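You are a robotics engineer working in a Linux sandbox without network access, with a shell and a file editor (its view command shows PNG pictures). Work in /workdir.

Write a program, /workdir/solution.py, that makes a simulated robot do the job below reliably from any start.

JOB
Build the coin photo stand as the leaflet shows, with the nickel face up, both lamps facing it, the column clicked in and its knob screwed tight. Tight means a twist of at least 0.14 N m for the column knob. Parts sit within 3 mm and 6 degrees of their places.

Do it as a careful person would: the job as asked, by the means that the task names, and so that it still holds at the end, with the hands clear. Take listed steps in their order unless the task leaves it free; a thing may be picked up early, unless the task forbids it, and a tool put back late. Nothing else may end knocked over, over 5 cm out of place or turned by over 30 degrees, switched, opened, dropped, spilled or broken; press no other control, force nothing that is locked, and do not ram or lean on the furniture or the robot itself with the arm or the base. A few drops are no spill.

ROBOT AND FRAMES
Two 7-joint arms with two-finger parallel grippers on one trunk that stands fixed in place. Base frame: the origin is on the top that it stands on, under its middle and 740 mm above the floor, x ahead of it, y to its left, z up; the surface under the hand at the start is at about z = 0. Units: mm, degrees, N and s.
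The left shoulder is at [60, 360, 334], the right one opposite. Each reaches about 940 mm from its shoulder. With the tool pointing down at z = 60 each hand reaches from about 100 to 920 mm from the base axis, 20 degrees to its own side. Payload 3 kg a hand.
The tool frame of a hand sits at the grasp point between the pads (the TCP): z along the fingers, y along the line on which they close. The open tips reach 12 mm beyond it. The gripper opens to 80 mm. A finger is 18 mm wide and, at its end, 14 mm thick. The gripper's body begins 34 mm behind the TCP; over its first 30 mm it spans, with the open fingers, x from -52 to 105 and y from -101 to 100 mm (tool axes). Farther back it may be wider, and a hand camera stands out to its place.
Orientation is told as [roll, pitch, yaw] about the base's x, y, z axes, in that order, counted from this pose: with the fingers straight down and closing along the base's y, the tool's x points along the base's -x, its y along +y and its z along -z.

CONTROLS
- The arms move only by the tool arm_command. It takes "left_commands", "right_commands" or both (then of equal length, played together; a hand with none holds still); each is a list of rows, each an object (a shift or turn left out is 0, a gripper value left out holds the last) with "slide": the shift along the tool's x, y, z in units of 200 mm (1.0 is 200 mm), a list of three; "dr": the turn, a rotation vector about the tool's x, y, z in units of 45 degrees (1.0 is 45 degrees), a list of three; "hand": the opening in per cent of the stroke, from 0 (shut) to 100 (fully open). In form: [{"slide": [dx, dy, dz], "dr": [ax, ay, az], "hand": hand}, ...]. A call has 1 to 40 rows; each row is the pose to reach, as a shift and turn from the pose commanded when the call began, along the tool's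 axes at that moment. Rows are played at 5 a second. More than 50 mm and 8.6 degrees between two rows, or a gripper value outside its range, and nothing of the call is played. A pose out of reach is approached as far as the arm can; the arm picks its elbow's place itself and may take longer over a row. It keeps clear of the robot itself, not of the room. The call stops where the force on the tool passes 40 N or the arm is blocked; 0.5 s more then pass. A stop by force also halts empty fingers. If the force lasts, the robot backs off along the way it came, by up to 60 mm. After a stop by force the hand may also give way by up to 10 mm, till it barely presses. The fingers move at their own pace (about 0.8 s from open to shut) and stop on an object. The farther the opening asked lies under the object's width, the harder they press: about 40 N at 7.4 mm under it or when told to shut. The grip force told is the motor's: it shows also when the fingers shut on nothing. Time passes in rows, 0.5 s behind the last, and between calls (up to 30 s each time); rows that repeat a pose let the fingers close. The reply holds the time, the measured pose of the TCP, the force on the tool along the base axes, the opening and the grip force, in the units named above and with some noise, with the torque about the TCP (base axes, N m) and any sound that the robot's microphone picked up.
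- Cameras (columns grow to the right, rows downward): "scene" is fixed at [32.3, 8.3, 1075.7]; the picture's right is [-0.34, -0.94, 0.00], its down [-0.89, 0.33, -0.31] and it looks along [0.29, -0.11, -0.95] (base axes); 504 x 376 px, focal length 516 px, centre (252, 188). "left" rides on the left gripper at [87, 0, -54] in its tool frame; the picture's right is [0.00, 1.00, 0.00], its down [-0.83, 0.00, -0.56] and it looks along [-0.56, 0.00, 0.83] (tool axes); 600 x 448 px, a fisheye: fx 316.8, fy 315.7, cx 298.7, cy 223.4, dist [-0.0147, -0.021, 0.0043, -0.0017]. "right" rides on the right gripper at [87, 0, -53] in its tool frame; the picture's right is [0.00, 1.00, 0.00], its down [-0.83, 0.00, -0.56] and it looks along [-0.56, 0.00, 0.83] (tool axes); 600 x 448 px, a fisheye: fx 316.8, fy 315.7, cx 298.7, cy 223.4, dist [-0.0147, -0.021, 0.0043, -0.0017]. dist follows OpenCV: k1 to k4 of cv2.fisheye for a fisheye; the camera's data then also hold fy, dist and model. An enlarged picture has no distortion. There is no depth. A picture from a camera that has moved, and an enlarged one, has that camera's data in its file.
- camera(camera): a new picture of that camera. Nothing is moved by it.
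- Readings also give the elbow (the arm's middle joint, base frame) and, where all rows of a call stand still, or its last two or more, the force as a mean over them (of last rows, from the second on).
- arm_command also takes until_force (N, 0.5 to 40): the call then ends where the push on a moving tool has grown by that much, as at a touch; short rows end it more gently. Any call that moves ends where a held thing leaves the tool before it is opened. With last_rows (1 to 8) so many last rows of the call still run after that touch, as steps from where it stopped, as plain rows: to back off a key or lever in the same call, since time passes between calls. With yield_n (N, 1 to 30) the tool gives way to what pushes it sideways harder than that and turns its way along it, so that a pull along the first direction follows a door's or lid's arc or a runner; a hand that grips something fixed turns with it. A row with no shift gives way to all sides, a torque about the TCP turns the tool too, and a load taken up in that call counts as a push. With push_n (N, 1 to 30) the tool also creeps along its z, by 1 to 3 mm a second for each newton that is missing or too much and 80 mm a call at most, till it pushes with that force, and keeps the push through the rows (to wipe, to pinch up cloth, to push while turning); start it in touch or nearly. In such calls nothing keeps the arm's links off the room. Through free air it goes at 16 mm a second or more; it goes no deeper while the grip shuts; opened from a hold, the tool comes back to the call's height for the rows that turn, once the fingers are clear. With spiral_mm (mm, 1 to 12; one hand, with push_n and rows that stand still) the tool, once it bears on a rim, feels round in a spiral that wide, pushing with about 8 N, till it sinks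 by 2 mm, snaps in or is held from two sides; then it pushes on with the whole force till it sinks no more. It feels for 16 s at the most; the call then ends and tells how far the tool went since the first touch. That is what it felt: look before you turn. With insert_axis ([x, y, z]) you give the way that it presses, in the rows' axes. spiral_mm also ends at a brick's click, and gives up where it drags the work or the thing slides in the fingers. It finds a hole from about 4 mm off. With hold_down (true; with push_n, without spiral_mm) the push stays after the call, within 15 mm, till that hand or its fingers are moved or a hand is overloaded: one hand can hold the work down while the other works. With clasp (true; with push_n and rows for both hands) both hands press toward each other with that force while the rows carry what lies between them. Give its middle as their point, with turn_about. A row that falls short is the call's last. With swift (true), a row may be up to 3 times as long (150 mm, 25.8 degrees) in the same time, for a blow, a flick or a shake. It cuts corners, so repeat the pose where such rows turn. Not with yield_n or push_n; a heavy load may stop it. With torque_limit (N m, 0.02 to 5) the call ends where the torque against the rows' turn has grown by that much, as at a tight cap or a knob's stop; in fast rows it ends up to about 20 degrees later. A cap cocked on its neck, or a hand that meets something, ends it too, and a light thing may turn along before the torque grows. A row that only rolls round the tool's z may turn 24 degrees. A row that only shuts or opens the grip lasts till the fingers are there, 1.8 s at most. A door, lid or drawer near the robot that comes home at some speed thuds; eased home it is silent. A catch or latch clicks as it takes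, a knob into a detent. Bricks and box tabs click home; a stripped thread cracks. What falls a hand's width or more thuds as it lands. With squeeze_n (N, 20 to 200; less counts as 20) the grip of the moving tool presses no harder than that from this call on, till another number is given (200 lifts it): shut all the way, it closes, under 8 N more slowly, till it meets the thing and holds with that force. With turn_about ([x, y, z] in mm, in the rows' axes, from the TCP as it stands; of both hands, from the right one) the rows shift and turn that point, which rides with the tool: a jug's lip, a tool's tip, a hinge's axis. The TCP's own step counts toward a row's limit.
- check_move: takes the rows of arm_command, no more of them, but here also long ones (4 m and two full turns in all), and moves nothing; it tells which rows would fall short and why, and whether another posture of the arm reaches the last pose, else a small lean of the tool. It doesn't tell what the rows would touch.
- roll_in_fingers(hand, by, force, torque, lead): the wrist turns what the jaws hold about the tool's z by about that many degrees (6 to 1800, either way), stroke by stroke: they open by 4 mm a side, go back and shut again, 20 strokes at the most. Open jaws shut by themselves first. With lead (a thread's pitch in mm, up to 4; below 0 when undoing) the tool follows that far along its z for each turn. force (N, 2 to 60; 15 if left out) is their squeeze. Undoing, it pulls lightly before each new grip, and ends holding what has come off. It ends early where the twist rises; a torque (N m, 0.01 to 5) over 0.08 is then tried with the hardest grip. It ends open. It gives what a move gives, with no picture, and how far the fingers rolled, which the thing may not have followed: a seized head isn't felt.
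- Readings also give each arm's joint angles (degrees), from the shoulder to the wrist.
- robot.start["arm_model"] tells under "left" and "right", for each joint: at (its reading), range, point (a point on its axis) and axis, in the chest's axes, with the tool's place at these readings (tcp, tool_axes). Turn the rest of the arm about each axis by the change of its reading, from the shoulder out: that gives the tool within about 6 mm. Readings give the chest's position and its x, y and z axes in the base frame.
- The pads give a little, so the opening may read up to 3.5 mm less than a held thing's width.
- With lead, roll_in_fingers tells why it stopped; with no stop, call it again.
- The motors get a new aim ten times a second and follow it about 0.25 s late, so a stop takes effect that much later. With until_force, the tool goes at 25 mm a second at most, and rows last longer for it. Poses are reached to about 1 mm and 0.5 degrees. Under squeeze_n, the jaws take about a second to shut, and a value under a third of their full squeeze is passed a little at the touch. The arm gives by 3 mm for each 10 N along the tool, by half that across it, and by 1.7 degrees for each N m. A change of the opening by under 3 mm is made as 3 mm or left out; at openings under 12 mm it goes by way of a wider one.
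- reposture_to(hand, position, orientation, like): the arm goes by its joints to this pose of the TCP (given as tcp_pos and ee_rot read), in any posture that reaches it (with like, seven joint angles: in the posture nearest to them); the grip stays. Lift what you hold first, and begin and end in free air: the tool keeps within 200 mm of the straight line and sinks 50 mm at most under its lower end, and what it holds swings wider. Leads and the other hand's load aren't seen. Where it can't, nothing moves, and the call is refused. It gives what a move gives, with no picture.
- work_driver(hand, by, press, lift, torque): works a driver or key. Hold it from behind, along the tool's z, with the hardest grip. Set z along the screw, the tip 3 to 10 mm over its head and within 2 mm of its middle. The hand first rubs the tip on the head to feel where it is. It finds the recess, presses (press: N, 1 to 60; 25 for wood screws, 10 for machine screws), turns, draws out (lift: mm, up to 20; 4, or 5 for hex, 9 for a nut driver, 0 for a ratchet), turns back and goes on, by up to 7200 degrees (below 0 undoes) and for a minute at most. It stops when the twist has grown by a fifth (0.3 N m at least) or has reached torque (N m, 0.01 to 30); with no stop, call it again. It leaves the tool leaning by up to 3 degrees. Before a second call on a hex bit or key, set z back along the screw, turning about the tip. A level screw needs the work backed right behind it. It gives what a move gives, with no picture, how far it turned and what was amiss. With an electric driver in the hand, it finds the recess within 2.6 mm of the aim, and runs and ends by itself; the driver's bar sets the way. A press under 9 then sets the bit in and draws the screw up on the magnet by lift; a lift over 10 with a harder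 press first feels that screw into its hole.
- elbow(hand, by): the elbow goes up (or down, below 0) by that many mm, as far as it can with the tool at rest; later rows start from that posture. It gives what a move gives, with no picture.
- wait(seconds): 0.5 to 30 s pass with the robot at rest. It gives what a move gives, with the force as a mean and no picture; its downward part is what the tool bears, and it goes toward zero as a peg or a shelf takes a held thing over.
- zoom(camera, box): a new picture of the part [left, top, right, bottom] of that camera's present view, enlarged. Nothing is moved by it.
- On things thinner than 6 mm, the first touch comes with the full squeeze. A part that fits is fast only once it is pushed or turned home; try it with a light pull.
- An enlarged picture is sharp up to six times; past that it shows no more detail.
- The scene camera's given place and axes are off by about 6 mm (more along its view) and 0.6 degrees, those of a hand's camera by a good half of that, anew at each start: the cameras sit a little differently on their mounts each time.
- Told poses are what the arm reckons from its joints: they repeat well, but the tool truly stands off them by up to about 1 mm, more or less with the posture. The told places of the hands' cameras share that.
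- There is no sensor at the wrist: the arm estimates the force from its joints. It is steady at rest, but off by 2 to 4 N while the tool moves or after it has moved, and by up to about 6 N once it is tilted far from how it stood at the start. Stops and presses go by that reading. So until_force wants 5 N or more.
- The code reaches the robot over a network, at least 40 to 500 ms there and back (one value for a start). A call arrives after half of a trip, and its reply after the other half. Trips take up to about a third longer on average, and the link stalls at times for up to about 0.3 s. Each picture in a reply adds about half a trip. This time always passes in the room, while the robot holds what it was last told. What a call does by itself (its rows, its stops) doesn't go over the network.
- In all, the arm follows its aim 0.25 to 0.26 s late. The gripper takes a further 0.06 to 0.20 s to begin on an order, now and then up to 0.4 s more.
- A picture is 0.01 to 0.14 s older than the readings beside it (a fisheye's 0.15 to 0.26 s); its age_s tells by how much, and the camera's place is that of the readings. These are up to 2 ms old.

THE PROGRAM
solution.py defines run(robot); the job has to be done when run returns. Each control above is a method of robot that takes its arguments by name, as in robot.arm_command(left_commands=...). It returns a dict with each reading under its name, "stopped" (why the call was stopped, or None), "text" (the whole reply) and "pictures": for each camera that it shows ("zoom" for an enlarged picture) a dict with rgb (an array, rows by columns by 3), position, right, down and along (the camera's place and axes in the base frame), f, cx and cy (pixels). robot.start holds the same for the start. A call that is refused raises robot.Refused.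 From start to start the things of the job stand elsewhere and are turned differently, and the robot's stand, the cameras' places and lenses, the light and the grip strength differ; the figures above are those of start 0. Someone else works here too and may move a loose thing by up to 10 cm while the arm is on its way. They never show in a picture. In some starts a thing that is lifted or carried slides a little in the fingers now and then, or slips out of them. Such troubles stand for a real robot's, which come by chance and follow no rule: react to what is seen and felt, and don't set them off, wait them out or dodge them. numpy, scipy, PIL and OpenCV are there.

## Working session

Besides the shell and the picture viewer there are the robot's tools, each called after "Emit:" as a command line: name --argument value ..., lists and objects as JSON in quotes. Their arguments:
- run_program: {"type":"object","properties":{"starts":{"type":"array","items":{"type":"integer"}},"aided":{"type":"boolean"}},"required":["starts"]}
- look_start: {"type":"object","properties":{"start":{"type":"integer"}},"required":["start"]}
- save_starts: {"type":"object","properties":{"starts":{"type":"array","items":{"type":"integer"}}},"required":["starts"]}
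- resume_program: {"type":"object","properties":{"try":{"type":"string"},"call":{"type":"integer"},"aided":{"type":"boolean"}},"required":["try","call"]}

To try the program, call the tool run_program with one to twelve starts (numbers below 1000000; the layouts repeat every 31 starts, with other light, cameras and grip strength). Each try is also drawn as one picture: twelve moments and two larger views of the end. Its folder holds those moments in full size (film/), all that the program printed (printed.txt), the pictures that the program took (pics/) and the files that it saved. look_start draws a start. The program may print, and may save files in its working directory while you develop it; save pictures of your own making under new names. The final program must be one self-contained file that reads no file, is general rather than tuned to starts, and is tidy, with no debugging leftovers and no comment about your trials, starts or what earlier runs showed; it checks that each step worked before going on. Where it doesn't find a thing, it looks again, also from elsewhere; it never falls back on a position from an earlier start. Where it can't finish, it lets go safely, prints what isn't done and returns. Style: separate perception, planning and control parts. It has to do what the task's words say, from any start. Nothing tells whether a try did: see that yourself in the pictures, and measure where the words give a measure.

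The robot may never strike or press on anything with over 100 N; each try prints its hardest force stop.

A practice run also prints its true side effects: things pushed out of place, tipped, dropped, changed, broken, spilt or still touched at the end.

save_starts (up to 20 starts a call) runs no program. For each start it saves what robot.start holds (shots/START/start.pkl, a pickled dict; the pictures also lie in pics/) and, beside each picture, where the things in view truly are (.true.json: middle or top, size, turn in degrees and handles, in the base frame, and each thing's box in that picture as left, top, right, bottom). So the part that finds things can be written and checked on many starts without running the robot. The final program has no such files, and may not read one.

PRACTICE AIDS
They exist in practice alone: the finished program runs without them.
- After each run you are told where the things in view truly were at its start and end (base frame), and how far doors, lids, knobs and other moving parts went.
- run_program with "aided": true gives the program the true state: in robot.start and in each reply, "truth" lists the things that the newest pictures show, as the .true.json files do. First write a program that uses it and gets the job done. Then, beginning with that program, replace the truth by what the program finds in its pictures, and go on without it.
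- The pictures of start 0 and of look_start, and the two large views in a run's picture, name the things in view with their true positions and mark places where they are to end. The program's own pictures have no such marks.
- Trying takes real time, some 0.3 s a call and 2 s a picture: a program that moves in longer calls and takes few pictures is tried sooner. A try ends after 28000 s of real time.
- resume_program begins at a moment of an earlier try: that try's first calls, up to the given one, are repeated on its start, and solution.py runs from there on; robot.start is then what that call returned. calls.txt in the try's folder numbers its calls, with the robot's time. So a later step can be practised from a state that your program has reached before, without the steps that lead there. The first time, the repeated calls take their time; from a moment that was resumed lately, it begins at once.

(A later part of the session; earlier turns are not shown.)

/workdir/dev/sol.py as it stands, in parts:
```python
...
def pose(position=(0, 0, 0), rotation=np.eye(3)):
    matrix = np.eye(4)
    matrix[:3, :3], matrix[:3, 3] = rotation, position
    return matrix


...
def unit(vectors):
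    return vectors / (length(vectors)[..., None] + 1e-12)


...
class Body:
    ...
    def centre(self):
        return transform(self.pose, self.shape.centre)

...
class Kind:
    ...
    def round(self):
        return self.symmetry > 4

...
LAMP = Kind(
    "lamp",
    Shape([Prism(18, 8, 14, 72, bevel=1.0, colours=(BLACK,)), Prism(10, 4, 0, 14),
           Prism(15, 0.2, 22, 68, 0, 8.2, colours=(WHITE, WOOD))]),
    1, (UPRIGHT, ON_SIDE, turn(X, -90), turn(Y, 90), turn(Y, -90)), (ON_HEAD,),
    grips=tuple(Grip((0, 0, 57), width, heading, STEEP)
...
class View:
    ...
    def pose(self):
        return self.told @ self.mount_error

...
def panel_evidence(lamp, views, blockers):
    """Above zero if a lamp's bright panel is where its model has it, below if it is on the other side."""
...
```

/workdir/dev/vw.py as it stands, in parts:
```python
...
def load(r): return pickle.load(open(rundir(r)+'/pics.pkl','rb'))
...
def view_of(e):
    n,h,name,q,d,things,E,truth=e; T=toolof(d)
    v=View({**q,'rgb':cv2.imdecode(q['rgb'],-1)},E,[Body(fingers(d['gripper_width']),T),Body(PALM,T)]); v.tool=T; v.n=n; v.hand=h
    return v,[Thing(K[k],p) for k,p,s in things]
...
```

```bash
cd /workdir; for s in 73 66 34 40; do echo "--- $s"; sed '/REGRESSION DONE/q' runs/033_start$s/log.txt | grep -vE "^[0-9]+ camera" | grep -B4 -A3 "SETBACK" | sed -E -e 's/ q \[[^]]*\]//' -e 's/ M \[[^]]*\]//' -e 's/ +/ /g' | cut -c1-135; done
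```

```text
--- 73
186 t245 repo l [411. 671.1 403.8] [-16. -14. -15.] w 80.0 g 0.1 F [ 0.2 -2.3 -0.7] dq1 
187 t246 repo l [588.2 471. 363.2] [ -2. -9. -53.] w 80.0 g 0.2 F [ 0.3 1. -0.5] dq2 
188 t249 repo l [632.9 190.8 256. ] [ 0. -12. -90.] w 80.0 g 0.1 F [ 0.2 -0.5 0.5] dq0 
 # inspect 0.0 [ 0. -0. 0.]
 # SETBACK the lamp is not where it was
 # == lamp 1
192 t253 repo l [563.6 133.2 279.1] [ 0. -12. -30.] w 80.0 g 0.0 F [ 1. 0.5 -1. ] dq14 
193 t254 repo l [563.5 132. 218.4] [ 0. -12. -30.] w 80.0 g 0.2 F [ 0.5 -1.9 -0.5] dq6 
--
239 t307 arm_ r commands=1 [218.5 331.2 147.1] [ 0. 0. 167.] w 48.6 g 0.2 F [ 0.8 1.2 -0.2] 
240 reposture_to REFUSED it found no way there; nothing moved {'position': [219.0, 331.0, 147.0], 'orientation': [0.0, -0.0, 167.0], 'l
241 # check every row is in reach
242 t308 arm_ r commands=1 [218.5 331.1 147.1] [ 0. 0. 167.] w 48.6 g 0.1 F [ 0.8 1.2 -0.1] 
 # SETBACK the arm finds no way there
 # == lamp 2
243 t310 repo r [223. 320.6 182.3] [ 6. -4. 174.] w 48.6 g 0.1 F [0.7 1.5 0.7] dq1 
244 t311 repo r [228.8 330.7 277.6] [ 0. -12. -180.] w 48.6 g 0.1 F [-0.7 0.3 0.5] dq1 
--
287 t361 repo l [592.5 50.2 355.2] [ 3. 10. 2.] w 80.0 g 0.1 F [ 2.3 -0.7 0.1] dq3 
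288 t362 repo l [ 562.2 -235. 422.6] [-20. -8. -20.] w 80.0 g 0.0 F [ 0.9 -1.2 -1. ] dq1 
289 t365 repo l [ 526.7 -294.8 200.3] [ -0. -12. 0.] w 80.0 g 0.1 F [1.1 0.3 0.3] dq1 
 # inspect 0.01 [0.85 0.66 0.47]
 # SETBACK the lamp is not where it was
 # == lamp 1
293 t367 repo l [ 527.2 -294.1 239.6] [ -0. -12. 0.] w 80.0 g 0.0 F [ 1. -1.9 -1.4] dq1 
294 t368 repo l [ 492.5 -295. 217.9] [ -0. -12. 0.] w 80.0 g 0.1 F [ 1.7 -1.8 0.5] dq1 
--- 66
86 t144 arm_ l commands=5 il_force=10 [275.1 39.9 28.4] [ 0. 0. 15.] w 61.0 g 0.0 F [-1.3 -0.5 1.2] 
87 t146 arm_ l commands=4 queeze_n=40.0 [275.2 40. 28.5] [ 0. 0. 15.] w 46.4 g 37.3 F [-1.2 -1.1 1.4] 
88 t148 arm_ l commands=6 [274.5 40.2 58.4] [ 0. 0. 15.] w 46.4 g 36.7 F [ 0.3 -1.1 0.7] 
89 t150 arm_ l commands=2 [274.7 40. 88.2] [ 0. 0. 15.] w 20.8 g 0.0 F [-1. -1.2 0.7] STOP stopped in row 2 (left hand): the held thing
 # SETBACK the coin stage is not where it was
 # == coin stage 1
90 t152 arm_ l commands=8 [274.5 39.9 127.6] [ 0. 0. 15.] w 0.0 g 25.5 F [ 1.8 -0.9 -1.3] 
91 t154 repo l [274.4 39.8 240.3] [ 0. 0. 15.] w 0.0 g 25.7 F [-1.3 -0.2 1.1] dq1 
--
258 t399 arm_ l commands=1 [571.8 122.3 82.1] [ 0. -0. 62.] w 49.2 g 0.1 F [-1.4 -1.3 2.1] 
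259 t401 arm_ l commands=5 il_force=10 [571.5 122.3 57.4] [-0. -0. 61.] w 49.2 g 0.0 F [ 0.8 -1.3 1.7] 
260 t403 arm_ l commands=4 queeze_n=60 [571.5 122.4 57.3] [-0. -0. 61.] w 36.0 g 36.7 F [ 0.9 -1.3 1.8] 
261 t405 arm_ l commands=7 [571.3 122.2 86.6] [-0. -0. 61.] w 0.0 g 26.1 F [ 0. -0.1 0.9] STOP stopped in row 7 (left hand): the held t
 # SETBACK the lamp is not where it was
 # == lamp 2
262 t406 arm_ l commands=1 [571.3 122.2 86.6] [-0. -0. 61.] w 30.0 g 0.1 F [0. 0. 0.8] 
263 t409 arm_ l commands=8 [571.6 122.3 126.2] [-0. -0. 61.] w 30.0 g 0.1 F [ 0.9 -0.2 1.2] 
--
575 t830 arm_ r commands=3 [ 715.4 -125.5 363. ] [-53. 36. 116.] w 32.8 g 35.7 F [-1.3 -0.7 -1. ] 
576 reposture_to REFUSED it found no way there; nothing moved {'position': [718.0, -133.0, 366.0], 'orientation': [-52.0, 38.0, 111.0],
577 # check every row is in reach
578 t832 arm_ r commands=2 [ 718. -133.3 366.5] [-52. 38. 111.] w 32.8 g 35.3 F [-0.8 -1.6 -2.1] 
 # SETBACK the arm finds no way there
 # == knob 1
 # held 0.71 [-0.27 -0.84 4.94 0.19 -0.3 0. ]
583 t837 repo r [703.7 30.9 383.9] [-64. 14. 111.] w 32.8 g 35.3 F [-0.9 -0.5 -3. ] dq1 
--
612 t879 repo r [406.9 82.6 325.4] [ 9. -8. 112.] w 47.6 g 0.1 F [1.1 1.9 0.3] dq3 
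613 t881 repo r [551. 120.4 254.6] [ -0. 0. 150.] w 47.6 g 0.0 F [1.2 1.6 0.2] dq4 
614 t882 repo r [549.9 120.6 44.8] [ 0. -0. 150.] w 47.6 g 0.0 F [1.6 1. 1. ] dq4 
 # inspect 0.12 [ 4.3 -4.81 -0.08]
 # SETBACK the knob is not where it was
 # == knob 2
618 t887 repo r [550.3 120.6 240.2] [ -0. 0. 150.] w 47.6 g 0.0 F [-0.1 0.9 -0.7] dq5 
619 t888 repo r [550.4 120.9 299.8] [ -0. 0. 150.] w 47.6 g 0.1 F [ 2.3 1.1 -0.4] dq3 
--- 34
153 t221 arm_ r commands=6 [ 312.3 -155. 76. ] [ -0. -1. -132.] w 42.6 g 0.1 F [-0.4 -0.9 -0.8] 
154 t222 arm_ r commands=1 [ 312.2 -155. 86.9] [ -0. -1. -132.] w 42.6 g 0.0 F [-0.7 -2.2 -0.1] right hand out of reach, approached as 
155 t223 arm_ r commands=1 [ 312.3 -154.9 86.9] [ -0. -1. -132.] w 42.6 g 0.0 F [-0.7 -2.2 -0.1] right hand out of reach, approached as
156 t224 arm_ r commands=1 [ 312.2 -154.9 86.9] [ -0. -1. -132.] w 42.6 g 0.0 F [-0.8 -2.2 -0.1] right hand out of reach, approached as
 # SETBACK the arm falls short
 # == diffuser tube 0
157 t226 repo r [ 440.3 -143.5 167.6] [ 35. 8. -151.] w 42.6 g 0.1 F [-1.4 0.9 -1.9] dq1 
158 t228 repo r [430.3 -14.1 350.5] [ 54. 44. -155.] w 42.6 g 0.0 F [-1.1 0.2 -4.3] dq2 
--
233 t336 repo r [383.6 -4.9 513.9] [-4. -8. 68.] w 42.6 g 0.0 F [-0.5 -2.7 0.2] dq0 
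234 t339 repo r [425.5 159.4 364.9] [ -2. -10. 79.] w 42.6 g 0.0 F [ 0.7 -1.1 0.8] dq1 
235 t340 repo r [370.4 289.1 148.2] [ 0. -12. 90.] w 42.6 g 0.0 F [ 0.8 -2.1 0.8] dq1 
 # inspect 0.13 [ 4.15 -1.93 0. ]
 # SETBACK the lamp is not where it was
 # == lamp 2
239 t344 repo r [369.8 289.2 239.6] [ 0. -12. 90.] w 42.6 g 0.0 F [ 0.6 -2.3 -0.2] dq1 
240 t346 repo r [370.5 219.3 218. ] [ 0. -12. 90.] w 42.6 g 0.2 F [ 0.8 -1.6 -1.3] dq1 
--- 40
160 t296 arm_ l commands=1 [552.5 322.4 74.6] [ -1. -11. -29.] w 42.5 g 0.0 F [-0.5 -1.7 0.6] 
 # == nickel capsule 1
161 t298 repo l [554.4 318. 104.3] [ -0. -12. -30.] w 42.5 g 0.0 F [ 0.4 -0.5 0.1] dq2 
 # inspect 0.8 [-0.63 0.93 -8.64]
 # SETBACK the nickel capsule is not where it was
 # == nickel capsule 2
165 t302 repo l [554.9 318.1 239.8] [ -0. -12. -30.] w 42.5 g 0.0 F [ 0.7 -2.3 -1.1] dq2 
166 t304 repo l [509.5 390.1 218.5] [ 0. -12. -60.] w 42.5 g 0.1 F [ 0.5 -0.3 1.3] dq3 
--
603 t1137 repo l [429.2 89.4 210.2] [-10. 5. -80.] w 52.8 g 0.0 F [ 0.7 -1. 0.9] dq10 
604 t1140 repo l [434. 102.1 212. ] [-0. 12. 0.] w 52.8 g 0.1 F [ 1. -1.7 0.3] dq15 
605 t1141 repo l [434.3 102.1 152.1] [-0. 12. 0.] w 52.8 g 0.1 F [ 2.3 -0.9 1.2] dq5 
 # seated 0.55 [ 0.08 0.02 -0.32 0.45 -0.11 0.29]
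 # SETBACK the lamp is not where it was
 # == review 1
609 t1145 repo l [434.3 102.5 240.5] [-0. 12. 0.] w 52.8 g 0.2 F [ 0.7 -0.2 -0.5] dq2 
610 t1148 repo l [427.3 118.5 223.1] [-11. -0. -60.] w 52.8 g 0.1 F [ 2.1 -1.8 -0.3] dq3 
```

```bash
cd /workdir; sed '/REGRESSION DONE/q' runs/033_start40/log.txt | awk '/== lamp 0/{f=1} f' | grep -E "camera$|#|queeze" | grep -vE "# (base|miss|guide)" | sed -E -e 's/ q \[[^]]*\]//' -e 's/ M \[[^]]*\]//' -e 's/ +/ /g' | cut -c1-135 | awk '/== column/{s=1} /== review/{s=0} !s' | tr '\n' '~' | sed -e 's/ camera~/:/g' | tr '~' '\n'
```

```text
 # == lamp 0
260: # inspect 0.77 [0.44 0.68 0.22]
 # plan [319.67 452.54 7.97] [-0.31 0.95 -0. ] left 45.0 14.38 45.0 [550.17 320.1 0. ]
267: # inspect 0.85 [0.16 0.74 0.05]
271 t467 arm_ l commands=4 queeze_n=60 [310.4 482. 17.5] [ 0. 45. 108.] w 35.4 g 25.0 F [ 2.6 -1.8 -1.3] 
277: # held 0.84 [-0.83 -0.53 1.12 -0.38 -0.36 0.37]
 # down [ 0.06 -0.04 -0.43 0.26 0.01 -0.15]
 # == lamp 1
289: # inspect 0.74 [ 1.29 0.75 -0.21]
 # plan [551.63 320.95 35.79] [0. 0. 1.] left 0.01 0.73 0.05 seat
294: # inspect 0.84 [ 0.27 -0.43 0.17]
298 t506 arm_ l commands=4 queeze_n=60 [551.1 321.1 56.5] [ 0. -0. -60.] w 16.1 g 24.6 F [ 0.1 -0.6 0.4] 
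306: # held 0.78 [-1.22 -0.71 0.6 -0.34 -0.1 -0. ]
311: # held 0.78 [-0.19 0.05 -0.27 0.09 -0.18 0.07]
 # down [ 0.37 -0.21 -0.87 -0.09 0.09 -0.2 ]
322: # seated 0.74 [-0. -0.17 -0.92 -0.08 0.22 -0.33]
 # == lamp 0
333: # inspect 0.83 [-2.15 3.83 -1.82]
 # plan [379.47 369.75 41.91] [-0.02 -0. 1. ] right 1.03 2.66 0.03 seat
340: # inspect 0.77 [-0.55 -1.3 1.49]
344 t575 arm_ r commands=4 queeze_n=60 [379.2 368.8 64.2] [ 0. 0. -99.] w 36.1 g 25.0 F [ 0.9 1.2 -0.3] 
351: # held 0.81 [-0.23 -0.3 0.33 -0.47 -0.81 0.1 ]
356: # held 0.81 [ 0.08 -0.01 -0.21 -0.17 0.05 -0.07]
 # down [ 0.12 0.57 -0.69 0.15 0. 0.17]
367: # seated 0.8 [-0.12 -0.07 -1.19 -0.36 -0.03 0.27]
 # == review 0
590: # seated 0.71 [-0.2 0.32 0.16 -0.17 -0.14 -0. ]
595: # seated 0.77 [ 0.21 0.58 -0.76 0.52 -0.08 -0.72]
600: # seated 0.55 [ 0.01 0.3 -0.33 0.65 0.02 -0.64]
607: # seated 0.55 [ 0.08 0.02 -0.32 0.45 -0.11 0.29]
 # SETBACK the lamp is not where it was
 # == review 1
613:617: # seated 0.55 [ 0.11 0.1 -0.43 0.56 -0.1 -1.09]
622: # inspect 0.89 [-0.78 -1.2 -1.6 ]
 # plan [397.05 101.64 44.06] [ 0. -0. 1.] left 29.99 8.52 30.0 [ 550.1 -340.17 0. ]
627: # inspect 0.86 [ 0.03 -0.68 0.34]
631 t1182 arm_ l commands=4 queeze_n=60 [396.9 101.4 65.5] [ -0. -30. -108.] w 36.1 g 25.4 F [ 2.9 -2.2 -0.9] 
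640: # held 0.82 [-1.12 -0.29 -0.03 0.08 -0.52 -0.14]
 # down [ 0.07 -0.39 -1.16 -0.12 -0.12 -0.02]
 # == lamp 0
657: # inspect 0.85 [-1.11 2.07 -0.17]
 # plan [ 548.89 -337.93 35.83] [ 0. -0. 1.] right 30.01 7.36 30.0 seat
662: # inspect 0.87 [-0.23 0.62 -0.06]
666 t1236 arm_ r commands=4 queeze_n=60 [ 548.8 -338. 56.7] [ -0. -30. 120.] w 36.1 g 24.6 F [ 1.6 1.5 -1.6] 
674: # held 0.83 [ 0.32 -0.06 0.44 -0.11 -0.76 0.06]
679: # held 0.84 [ 0.46 -0.23 -0.35 0.04 -0.49 -0.01]
 # down [-0.02 0.33 12.18 0.19 -0.11 -0.16]
687: # held 0.85 [-0.99 0.1 0.16 0.05 -0.03 -0.01]
 # gap [ 0.05 0.92 6.41 0.22 -0.16 -0.18]
692: # held 0.86 [-0.01 -0.13 0.18 -0.06 -0.03 -0. ]
 # gap [ 0.05 0.22 -0.03 0.35 0.06 -0.05]
699: # seated 0.76 [ 0.2 0.72 -0.22 0.38 0.11 0.18]
 # == review 2
704: # seated 0.72 [ 0.07 0.22 0.02 -0.04 -0.12 -0. ]
709: # seated 0.73 [ 0.25 0.02 -1.05 -0.21 0.12 0.94]
716: # seated 0.79 [ 0.18 0.66 -0.7 0.6 -0.18 -1.03]
 # REGRESSION DONE
```

```bash
cd /workdir/dev; export OMP_NUM_THREADS=1; python vw.py 033_start40 367 368 600 601 607 608; cat > t28.py <<'E'
from vw import *
r=sys.argv[1]; P={e[0]:e for e in load(r)}
for n in map(int,sys.argv[2:]):
    v,th=view_of(P[n])
    for t in th:
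        if t.kind is LAMP: print(n,t.centre.round(),t.pose[:3,1].round(1),'facing %.2f'%(unit(v.pose[:3,3]-t.centre)@t.pose[:3,1]),round(panel_evidence(t,[v],[o.bulk for o in th if o is not t]),2))
E
python t28.py 033_start40 367 595 600 607 613 617 622
```

```text
367 [398. 102.  46.] [-0.3 -0.9  0. ] facing 0.87 -0.72
367 [356. -23.  46.] [ 0.3  0.9 -0. ] facing -0.57 0.44
595 [398. 102.  46.] [-0.3 -0.9  0. ] facing -0.57 -0.56
595 [356. -23.  46.] [ 0.3  0.9 -0. ] facing 0.85 -0.02
600 [398. 102.  46.] [-0.3 -0.9  0. ] facing 0.39 -0.37
600 [356. -23.  46.] [ 0.3  0.9 -0. ] facing 0.17 0.0
607 [398. 102.  46.] [-0.3 -0.9  0. ] facing 0.06 0.0
607 [356. -23.  46.] [ 0.3  0.9 -0. ] facing 0.56 0.0
613 [356. -23.  46.] [ 0.3  0.9 -0. ] facing 0.81 0.0
617 [356. -23.  46.] [ 0.3  0.9 -0. ] facing 0.17 0.0
622 [356. -23.  46.] [ 0.3  0.9 -0. ] facing 0.85 0.0
622 [398. 103.  46.] [ 0.3  0.9 -0. ] facing 0.57 0.56
```

View /workdir/dev/m.png

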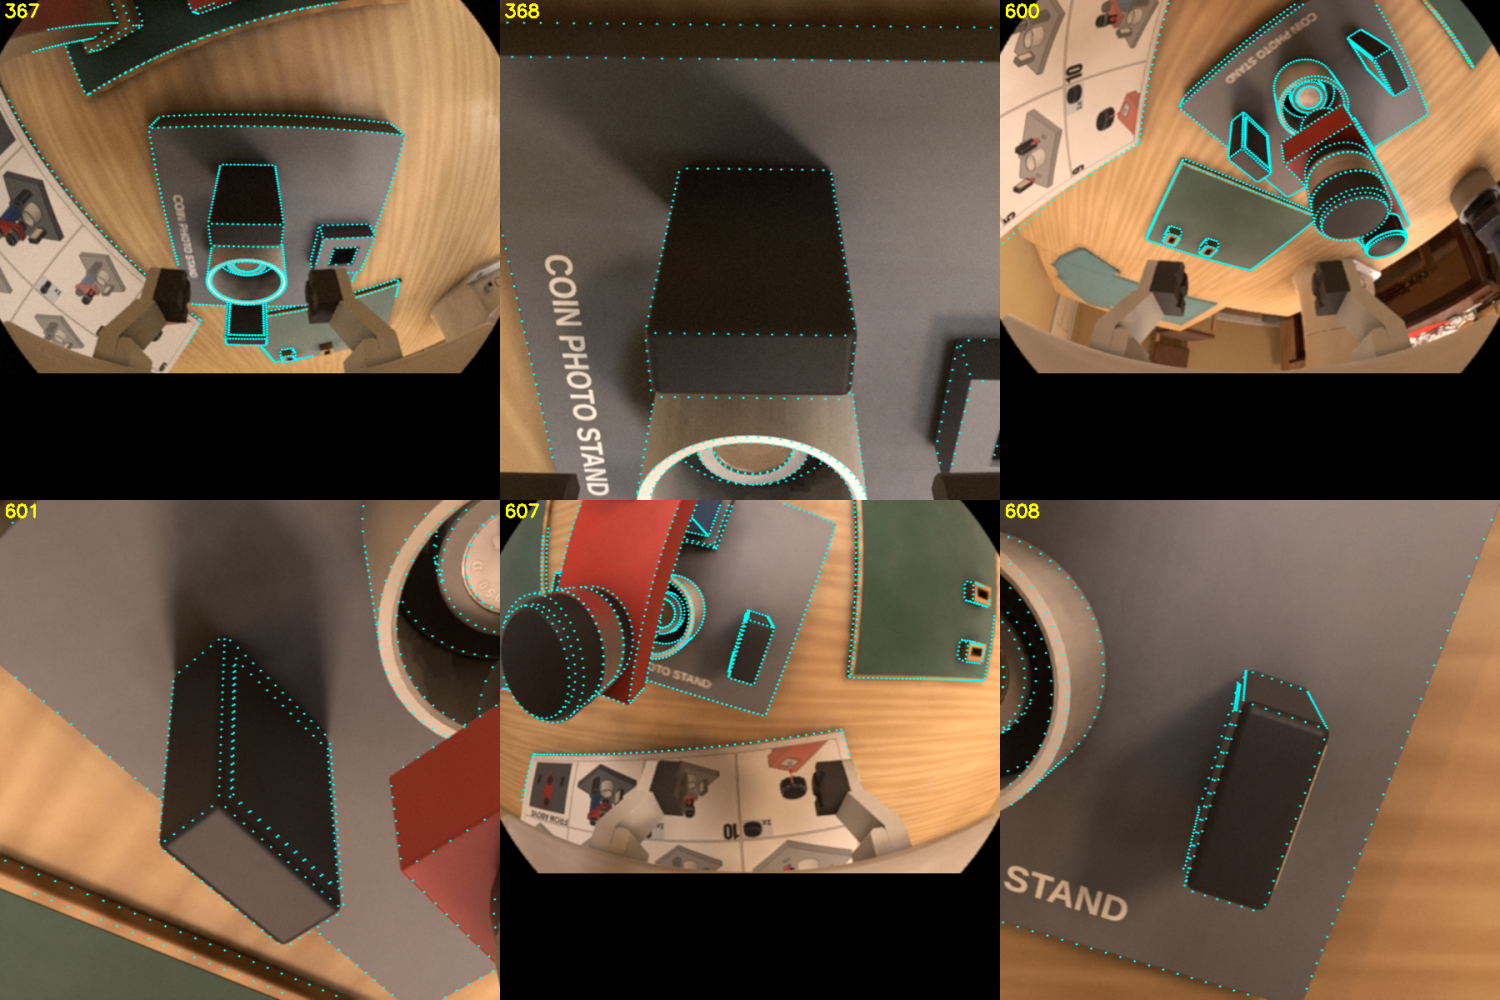

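```bash
cd /workdir/dev; export OMP_NUM_THREADS=1; python t28.py 033_start40 260 267 277 289 294 306 322 | awk '$0 !~ /\[38[0-9]\. 36/'; python vw.py 033_start40 260 267 277 289 294 290
```

```text
260 [319. 452.   8.] [ 0. -0. -1.] facing -0.98 0.83
267 [320. 453.   8.] [ 0.  0. -1.] facing -1.00 0.67
277 [550. 320.  64.] [-0.9 -0.5  0. ] facing -1.00 0.52
289 [550. 320.  36.] [-0.9 -0.5  0. ] facing -0.51 -0.03
294 [552. 321.  36.] [ 0.9  0.5 -0. ] facing -0.00 0.0
306 [397. 103.  87.] [-0.3 -1.  -0. ] facing -0.01 0.0
322 [398. 103.  46.] [-0.3 -0.9  0. ] facing 0.00 0.0
```

View /workdir/dev/m.png

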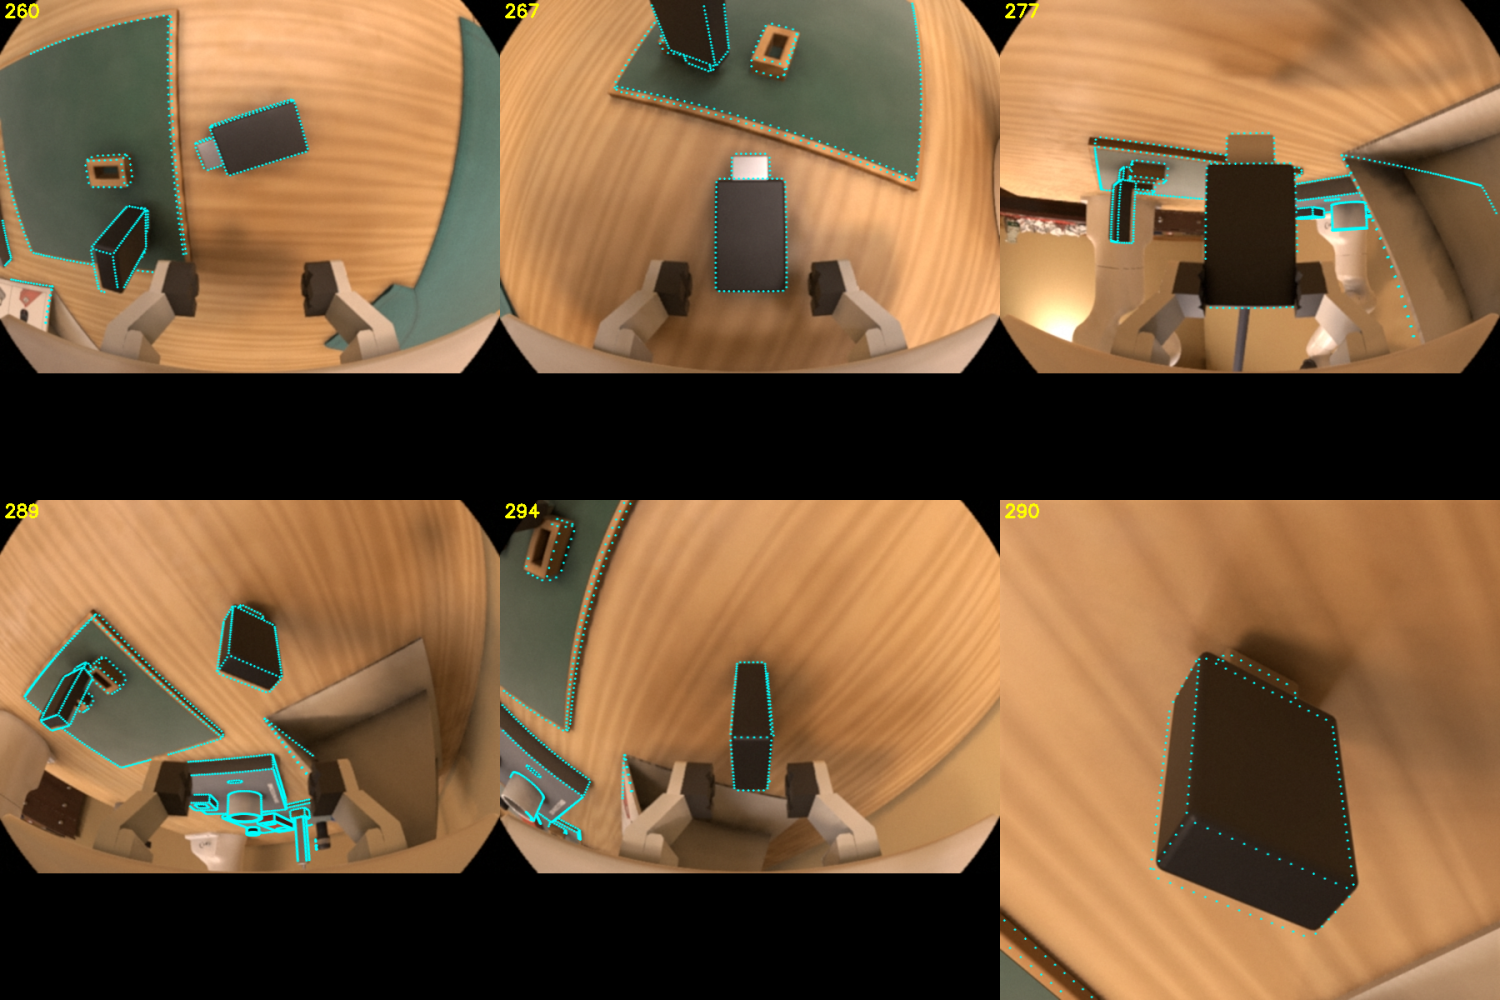

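```bash
cd /workdir && wc -l src/*.py && cat src/i_task.py
```

```text
   260 src/a_geometry.py
   187 src/b_shapes.py
   206 src/c_view.py
   183 src/d_detect.py
   185 src/e_track.py
    93 src/f_kin.py
   613 src/g_plan.py
   202 src/h_control.py
   502 src/i_task.py
  2431 total


# ======================================================================================
# Control: looking round
# ======================================================================================

CLEAR_HEIGHT = 330.0
# Places of the left tool (x, y, yaw, pitch) from which its camera overlooks the table.
SURVEYS = (((393, 430, 0, 20), (484, 300, 0, 33), (350, 170, 0, 17), (452, 30, 0, 28)),
           ((330, 400, -40, 5), (520, 380, -60, 15), (480, 150, -120, 10), (300, 60, -60, 10)))
SEARCH_ORDER = (BASE, LEAFLET, STAGE_BOARD, CAMERA_BOARD, ARM, SPACER, STAGE, COLUMN, CAMERA, TUBE, CAPSULE,
                KNOB, LAMP)


def note(*words):
    pass


def detail(thing):
    return thing.centre, thing.shape.radius + 8


class Scout:
    """Moves the hands' cameras about and keeps the model of the world up to date."""

    def __init__(self, robot):
        self.world = World()
        self.arms = {side: Arm(robot, side, self.world) for side in SIDES}
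        self.arm = self.arms["left"]

    def use(self, side):
        """Makes one arm the working arm; the other gets out of its way."""
        for arm in self.arms.values():
            if arm.side != side:
                arm.park()
        self.arm = self.arms[side]
        return self.arm

    def survey(self, stations):
        """Views of the whole table from above."""
        views = []
        for side in sorted(SIDES, key=lambda side: side != self.arm.side):
            arm, sign = self.use(side), SIDES[side]
            for x, y, yaw, pitch in stations:
                tool = shift(x, sign * y, 318) @ turn(Z, sign * yaw) @ turn(Y, pitch) @ DOWN
                posture = best_posture(side, tool, [], self.world.obstacles(side), arm.posture)[0]
                if posture is not None:
                    arm.travel(tool, posture)
                    views += arm.look()
        return views

    def view(self, thing, earlier, details=1):
        """Views of a thing from a good place that differs from the earlier ones."""
        arm = self.arm
        for tool, posture in plan_look(self.world, arm.side, arm.posture, thing, earlier):
            with suppress(NoWay):
                arm.travel(tool, posture)
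                return arm.look(*[detail(thing)] * details)
        return []

    def missing(self):
        return [kind for kind in SEARCH_ORDER if self.world.count(kind) < max(1, STEPS.count(kind))]

    def search(self, views, hints=()):
        """Looks in some views for all things whose place isn't known."""
        world = self.world
        for kind in self.missing() if views else ():
            wanted = max(1, STEPS.count(kind)) - world.count(kind)
            for score, thing in find(kind, views, world.things, wanted, hints):
                note("found", kind.name, score, thing.centre, thing.pose[:3, 2])
                world.add(thing)

    def explore(self):
        """Finds all things, and how the cameras sit on their mounts."""
        world = self.world
        for arm in self.arms.values():
            arm.go(raised(arm.tool, max(0, CLEAR_HEIGHT - arm.tool[2, 3])))
        views = []
        for stations in SURVEYS:
            views += self.survey(stations)
            if not world.count(BASE):
                world.things = [thing for _, thing in find(BASE, views, [])]
                for base in world.things:
                    calibrate(base, views, (8, 5, 3, 2, 1.2, 0.8))
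            self.search(views)
            if not self.missing():
                break
        if not world.count(BASE) or not world.count(LEAFLET):
            raise Setback("the stand's base or the leaflet can't be found")
        world.wall, world.unexplored = find_wall(views), [LOW_LAYER] * bool(self.missing())
        base = world.the(BASE)
        for side in sorted(SIDES, key=lambda side: side != self.arm.side):
            self.use(side)
            close = []
            for _ in range(3):
                close += self.view(base, close)
            views += close
        calibrate(base, views, (2, 1.2, 0.8, 0.5, 0.35), world.blockers(base))
        self.search(views)
        world.unexplored = []
        for part in world.loose_parts():
            part.views = best_views(part.kind, part.centre, views, 6)
            measure(part, part.views, world.blockers(part))
            orient(part, views, world.blockers(part))

    def track_base(self, views):
        """Follows the base if it has been nudged; raises if neither it nor a part on it shows at its place."""
        world, base = self.world, self.world.the(BASE)
        trial = base.at(base.pose)
        support = measure_base(trial, views, world.blockers(base))
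        note("base", support, pose_to_twist(inverse(base.pose) @ trial.pose))
        if support > 0.45:
            world.move_base(trial.pose)
        elif not any(support_in_place(part, views, world.blockers(part)) > 0.55
                     for part in world.parts() if part.seat is not None):
            raise Misplaced(base)

    def check_others(self, views, known):
        """Raises if a wide view shows that some other part has been moved."""
        for part in self.world.movable_parts():
            if part is not known and has_left(part, views[:1], self.world.blockers(part)):
                if part.seat is not None:
                    self.track_base(views[:1])
                raise Misplaced(part)

    def search_seats(self, lost):
        """Looks for a lost part in and over the seats that it was near."""
        world, kind = self.world, lost.kind
        for seat in world.free_seats(kind) if world.count(BASE) else ():
            goal, views = Thing(kind, world.seat_pose(seat)), []
            if kind in self.missing() and length((goal.centre - lost.centre)[:2]) < 110:
                for _ in range(2):
                    views += self.view(goal, views)
                part = find_at_seat(kind, goal.pose, views, world.blockers())
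                if part:
                    world.add(part)
                    if is_home(part, goal.pose) and kind not in FASTENED:
                        part.pose, part.seat = goal.pose, seat

    def find_again(self, lost=None):
        """Looks for what is missing: first round where it was last seen, then all over the table."""
        world, views = self.world, []
        world.forget(lost)
        self.arm.rise(240)
        world.unexplored = [LOW_LAYER]
        if lost:
            self.search_seats(lost)
        for stations in (None, *SURVEYS)[not lost:]:
            if not self.missing():
                break
            if stations:
                views += self.survey(stations)
            for _ in range(0 if stations else 3):
                views += self.view(Thing(SURROUNDINGS, pose(lost.centre * (1, 1, 0))), views, 0)
            for part in world.loose_parts():
                if has_left(part, views, world.blockers(part)):
                    world.forget(part)
            self.search(views, [lost.centre] if lost else [])
        world.unexplored = []


# ======================================================================================
# Control: the job
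# ======================================================================================

HOVER = 9.0
SEATED = 1.5
GENTLE = 14.0
FIRM = 36.0
KNOB_TORQUE, KNOB_LEAD = 0.26, 1.0
NUDGES = [0 * X, *(1.1 * turn(Z, heading)[:3, 0] for heading in (0, 180, 60, 240, 120, 300))]
ATTEMPTS = 12


class Builder(Scout):
    """Carries out the leaflet's steps."""

    def __init__(self, robot):
        super().__init__(robot)
        self.grasp = None       # the grasp that the hand is at or on its way to
        self.lost = None        # a thing that was found missing from its place

    def build(self):
        """Works till the stand is seen complete; raises if a step fails too often."""
        self.explore()
        attempts = Counter()
        while attempts[steps := self.world.undone()] < ATTEMPTS:
            note("==", steps[0].name if steps else "review", attempts[steps])
            try:
                self.withdraw()
                if KNOB not in steps and not self.world.clicked:
                    self.refasten_column()
                self.find_what_is_needed()
                if not self.world.undone():
                    return self.review()
                self.advance(attempts[steps])
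            except Misplaced as error:
                note("SETBACK", error)
                self.lost = error.thing
            except (Setback, self.arm.robot.Refused) as error:
                note("SETBACK", error)
                if self.grasp:
                    self.world.failures.append((self.grasp, np.inf if isinstance(error, NoWay) else 4))
            attempts[steps] += 1
        raise Setback("a step failed too often")

    def find_what_is_needed(self):
        world, lost = self.world, self.lost
        self.grasp = self.lost = None
        if lost or not world.count(BASE) or world.undone() and not world.next_parts():
            self.find_again(lost)
        if not world.count(BASE) or world.undone() and not world.next_parts():
            raise Setback("a part can't be found")

    def review(self):
        """Looks once more at the parts that stand free on the base."""
        for part in self.world.parts():
            if part.kind in (TUBE, LAMP):
                self.confirm(part, self.view(part, []))

    def refasten_column(self):
        """Takes the column by its knob and clicks it in again after its catch has come undone."""
        knob, hold = self.world.the(KNOB), usual_holds(KNOB)[0]
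        self.grasp = pick = next(iter(picks(self.world, knob, hold, EITHER)), None)
        if pick is None:
            raise Setback("the knob is out of reach")
        arm = self.use(pick.side)
        arm.open(pick.opening)
        arm.travel(raised(pick.tool, APPROACH), pick.posture)
        arm.move(raised(pick.tool, 1.5), SLOW, until_force=10)
        arm.screw(-720, 1, -KNOB_LEAD)
        arm.command([{"hand": 0}] * 4, squeeze_n=KNOB.squeeze)
        self.click_in()
        tight = self.tighten()
        arm.go(raised(arm.tool, APPROACH), SLOW)
        if not self.world.clicked or not tight:
            raise Setback("the column doesn't click in")

    def advance(self, attempt):
        """Takes the next part to its seat or nearer to it; if it is shut in, moves its neighbour instead."""
        parts = self.world.next_parts()
        part, needed = parts[attempt // 3 % len(parts)], max(0.3, 0.48 - 0.05 * attempt)
        transfer = self.fetch(part, plan_transfer, needed)
        if transfer is None:
            neighbour = in_the_way(self.world, part)
            transfer = neighbour and self.fetch(neighbour, plan_moving, needed)
        if transfer is None:
            raise Setback(f"there is no way to grasp the {part.kind.name}")
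        if isinstance(transfer, Handover):
            self.hand_over(transfer)
        else:
            self.deliver(transfer)

    def withdraw(self):
        """Sets down what the hand still holds and lifts the hand off the work."""
        arm, part = self.arm, self.arm.held
        if part:
            if spare_room(arm.tool[None], arm.opening, arm.load, self.world.obstacles(arm.side, part)).min() < 15:
                arm.move(raised(arm.tool, 25 + self.world.depth(part)), SLOW)
            self.check_hold()
            transfer = plan_putting_away(self.world, part, arm.side, Hold(0, arm.width + 1, inverse(arm.hold)))
            if transfer is None:
                raise Setback(f"there is no place for the {part.kind.name}")
            self.deliver(transfer)
        if arm.opening < 8:
            arm.open(30)
        if spare_room(arm.tool[None], arm.opening, None, self.world.obstacles(arm.side)).min() < 12:
            arm.move(pose(40 * way_out(arm.tool)) @ arm.tool, SLOW)

    def inspect(self, part, views, needed):
        """Refines a part's pose with new views, if they show that it is still there."""
        blockers = self.world.blockers(part)
        trial = part.at(part.pose)
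        support = measure(trial, views, blockers)
        note("inspect", support, trial.centre - part.centre)
        if support < needed or length(trial.centre - part.centre) > 8:
            raise Misplaced(part)
        self.check_others(views, part)
        if length(trial.centre - part.centre) > 3:
            part.pose, part.views = trial.pose, []
        part.views = views + part.views[:4]
        measure(part, part.views, blockers)

    def examine(self, part, needed):
        """Looks at a part from near; from two sides unless it lies flat."""
        seen = []
        for index in range(2):
            views = self.view(part, seen) if index == 0 or not is_flat(part) else []
            if views:
                self.inspect(part, views, needed)
                seen += views
        orient(part, part.views, self.world.blockers(part))

    def fetch(self, part, planner, needed):
        """Takes a part up; returns the transfer that is planned for it, or None if there is none."""
        def plan(method, cost_of_change):
            unroll(part)
            return method(self.world, part, {side: cost_of_change * (side != self.arm.side) for side in SIDES})

        draft = plan(plan_usual, 1.5)
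        self.use(draft.pick.side if draft
                 else max(SIDES, key=lambda side: len(plan_look(self.world, side, PARKED, part))))
        self.examine(part, needed)
        transfer = plan(planner, 5)
        if transfer:
            note("plan", part.centre, part.pose[:3, 2], transfer.pick.side, angle_between(transfer.pick.tool[:3, 2], -Z), *(["HANDOVER"] if isinstance(transfer, Handover) else [transfer.cost, angle_between(transfer.place.tool[:3, 2], -Z), "seat" if transfer.seat is not None else transfer.goal[:3, 3]]))
            self.pick_up(part, transfer.pick, transfer.hold, needed)
        return transfer

    def pick_up(self, part, pick, hold, needed):
        arm, self.grasp = self.use(pick.side), pick
        approach, depth = inverse(part.pose) @ pick.tool, self.world.depth(part)
        arm.open(pick.opening)
        arm.travel(pose(APPROACH * way_out(pick.tool)) @ pick.tool, pick.posture)
        self.inspect(part, arm.look(detail(part)), needed)
        tool = part.pose @ approach
        arm.go(pose((APPROACH - 5) * way_out(tool)) @ tool, SLOW)
        arm.move(tool, SLOW, until_force=10)
        if apart(arm.tool, tool) > 3:
            raise Setback("the fingers met something")
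        try:
            arm.take(part, hold.width, tool @ inverse(hold.tool))
        except Setback:
            arm.open(pick.opening + 6)
            raise
        part.views = []
        if depth and not arm.move(raised(arm.commanded, depth), SLOW, until_force=12):
            arm.open(pick.opening)
            raise Setback(f"the {part.kind.name} is stuck in its seat")
        for pace in (SLOW, FAST):
            with suppress(NoWay):
                arm.go(raised(arm.commanded, 30), pace)

    def hand_over(self, plan):
        """Passes the held part to the other hand, which becomes the working one."""
        giver, taker, part, self.grasp = self.arm, self.arms[plan.take.side], self.arm.held, plan.pick
        giver.travel(plan.give.tool, plan.give.posture)
        self.check_hold()
        tool, leaver = part.pose @ plan.new_hold.tool, taker
        taker.open(plan.take.opening)
        taker.travel(tool @ shift(z=-HANDS_APART), plan.take.posture)
        try:
            taker.go(tool @ shift(z=-45))
            if not taker.move(tool, SLOW, until_force=10) or apart(taker.tool, tool) > 4:
                raise Setback("the hands can't meet")
            taker.take(part, plan.new_hold.width, part.pose)
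            self.arm, leaver = taker, giver
        finally:
            leaver.open((plan.give if leaver is giver else plan.take).opening)
            leaver.move(leaver.tool @ shift(z=-40), SLOW)
            leaver.move(leaver.tool @ shift(z=40 - HANDS_APART))
            leaver.park()

    def check_hold(self):
        """Measures how the part sits in the fingers; returns the views."""
        arm, part = self.arm, self.arm.held
        views = arm.look((part.pose[:3, 3], length(part.shape.high[:2]) + 14), detail(part))
        before = arm.hold
        support = measure_held(part, arm.tool, views, self.world.blockers(part))
        arm.hold = inverse(arm.tool) @ part.pose
        note("held", support, pose_to_twist(arm.hold @ inverse(before)))
        return views

    def aim(self, transfer):
        """Measures the held part and its seat in the same views; returns the part's goal."""
        world, part, views = self.world, self.arm.held, self.check_hold()
        if transfer.seat is None:
            return transfer.goal
        self.track_base(views)
        self.check_others(views, part)
        seat = world.seat_pose(transfer.seat)
        if part.kind is CAMERA:
            guide = world.the(ARM)
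            support = fit_pose(guide, views, (2, 1.2, 0.7, 0.45), guide.pose, (1.5, 1.5, 0.3, 0.3, 0.3, 2), world.blockers(guide))
            note("guide", support, pose_to_twist(inverse(world.seat_pose(guide.seat)) @ guide.pose))
            seat[:2, 3] = (guide.pose @ inverse(guide.seat) @ transfer.seat)[:2, 3]
        return min((seat @ twin for twin in part.kind.twins), key=lambda goal: np.abs(goal - transfer.goal)[:3, :3].sum())

    def line_up(self, goal, height):
        """Brings the held part to a height over its goal; returns the tool's pose that would bring it home."""
        arm, part = self.arm, self.arm.held
        arm.go(raised(goal, height) @ inverse(arm.hold), SLOW)
        miss = (goal[:3, 3] - part.pose[:3, 3]) * (1, 1, 0)
        note("miss", miss)
        return pose(miss * (np.abs(miss) > 0.6)) @ goal @ inverse(arm.hold)

    def lower(self, goal, entry):
        """Lowers the held part onto or into its goal till it meets something."""
        arm, home = self.arm, self.line_up(goal, entry + 5)
        if arm.move(raised(home, entry - 12 if entry > 7 else -7), CREEP, until_force=9) and entry > 7:
            arm.move(raised(home, -7), 4, until_force=11)
        note("down", pose_to_twist(inverse(goal) @ arm.held.pose))

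    def ease_in(self, goal):
        """Feels for the way home without a push; returns whether the held part got there."""
        arm, part, kind = self.arm, self.arm.held, self.arm.held.kind
        for nudge in NUDGES:
            if not arm.feel(raised(self.line_up(pose(nudge) @ goal, kind.entry + 4), kind.drop)):
                self.check_hold()
            note("down", pose_to_twist(inverse(goal) @ part.pose))
            if part.pose[2, 3] - goal[2, 3] < kind.drop + SEATED:
                return True
        return False

    def insert(self, transfer):
        """Brings the held part home; returns its goal, or None if it doesn't go in."""
        arm, part, kind = self.arm, self.arm.held, self.arm.held.kind

        def gap():
            return part.pose[2, 3] - goal[2, 3] - kind.thread

        goal = self.aim(transfer)
        arm.go(raised(goal, kind.entry + HOVER) @ inverse(arm.hold), SLOW)
        goal, stalls = self.aim(transfer), 0
        if kind.drop:
            return goal if self.ease_in(goal) else None
        self.lower(goal, kind.entry)
        while gap() > SEATED and stalls < 2:
            before = gap()
            if stalls and before > max(SEATED + 1, kind.entry - kind.thread - 4):
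                arm.press(GENTLE, 8, spiral_mm=3)
            else:
                arm.press(kind.push if stalls else GENTLE, 8 + int(before / 3))
            self.check_hold()
            note("gap", pose_to_twist(inverse(goal) @ part.pose))
            if length((part.pose - goal)[:2, 3]) > 5:
                return None
            stalls = 0 if gap() < before - 1.5 else stalls + 1
        if kind is COLUMN and (gap() < 6 or self.world.clicked):
            return goal if self.click_in() else None
        return goal if gap() < SEATED + 1 else None

    def click_in(self):
        """Pushes the column home; returns whether it was heard to click."""
        arm, world = self.arm, self.world
        for _ in range(2):
            if not world.clicked:
                arm.press(COLUMN.push, 8)
        if not world.clicked:
            arm.move(raised(arm.tool, -20), CREEP, until_force=FIRM)
        return world.clicked

    def tighten(self):
        """Screws the knob down; returns whether it got tight."""
        arm = self.arm
        lowest = arm.tool[2, 3] - KNOB.thread - 4
        for _ in range(8):
            arm.screw(1800, KNOB_TORQUE, KNOB_LEAD)
            if "torque asked for" in arm.text or arm.tool[2, 3] < lowest:
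                break
        return "torque asked for" in arm.text

    def confirm(self, part, views):
        """Raises unless a part is seen in its seat; before that, it looks from other sides."""
        for look_again in (True, True, False):
            seen = find_at_seat(part.kind, part.pose, views, self.world.blockers(part))
            if seen and is_home(seen, part.pose):
                return self.check_others(views, part)
            views = views + (self.view(part, views) if look_again else [])
        raise Misplaced(part)

    def deliver(self, transfer):
        """Carries the held part to its seat or to a place to set it down, and lets it go there."""
        arm, part, self.grasp = self.arm, self.arm.held, transfer.place
        entry = part.kind.entry if transfer.seat is not None else 0
        like = posture_near(arm.side, raised(transfer.place.tool, entry + 28), transfer.place.posture)
        arm.travel(raised(transfer.goal, entry + 28) @ inverse(arm.hold), like)
        if transfer.seat is None:
            goal = self.aim(transfer)
            self.lower(goal, 0)
        else:
            for _ in range(3):
                goal = self.insert(transfer)
                if goal is not None:
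                    break
                arm.go(raised(arm.tool, transfer.goal[2, 3] + entry + 22 - part.pose[2, 3]), SLOW)
            else:
                raise Setback(f"the {part.kind.name} doesn't go in")
        tight = part.kind is not KNOB or transfer.seat is None or self.tighten()
        arm.open(transfer.place.opening)
        part.pose = settled(part.at(goal)) if transfer.seat is None else goal
        if tight and transfer.seat is not None:
            part.seat, self.world.failures = transfer.seat, []
        arm.go(pose(25 * way_out(arm.tool)) @ arm.tool, SLOW)
        arm.go(pose(30 * way_out(arm.tool)) @ arm.commanded)
        if part.seat is not None and part.kind not in FASTENED:
            self.confirm(part, arm.look(detail(part)))


def run(robot):
    builder = Builder(robot)
    try:
        builder.build()
        print("The stand is built.")
    except Exception as error:
        undone = [kind.name for kind in builder.world.undone()] or ["the last check"]
        print(f"Stopped: {error}. Not done: {', '.join(undone)}.")
        note("FAILED", _tb.format_exc())
        with suppress(Exception):
            builder.withdraw()
    with suppress(Setback, robot.Refused):
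        builder.arm.park()
```

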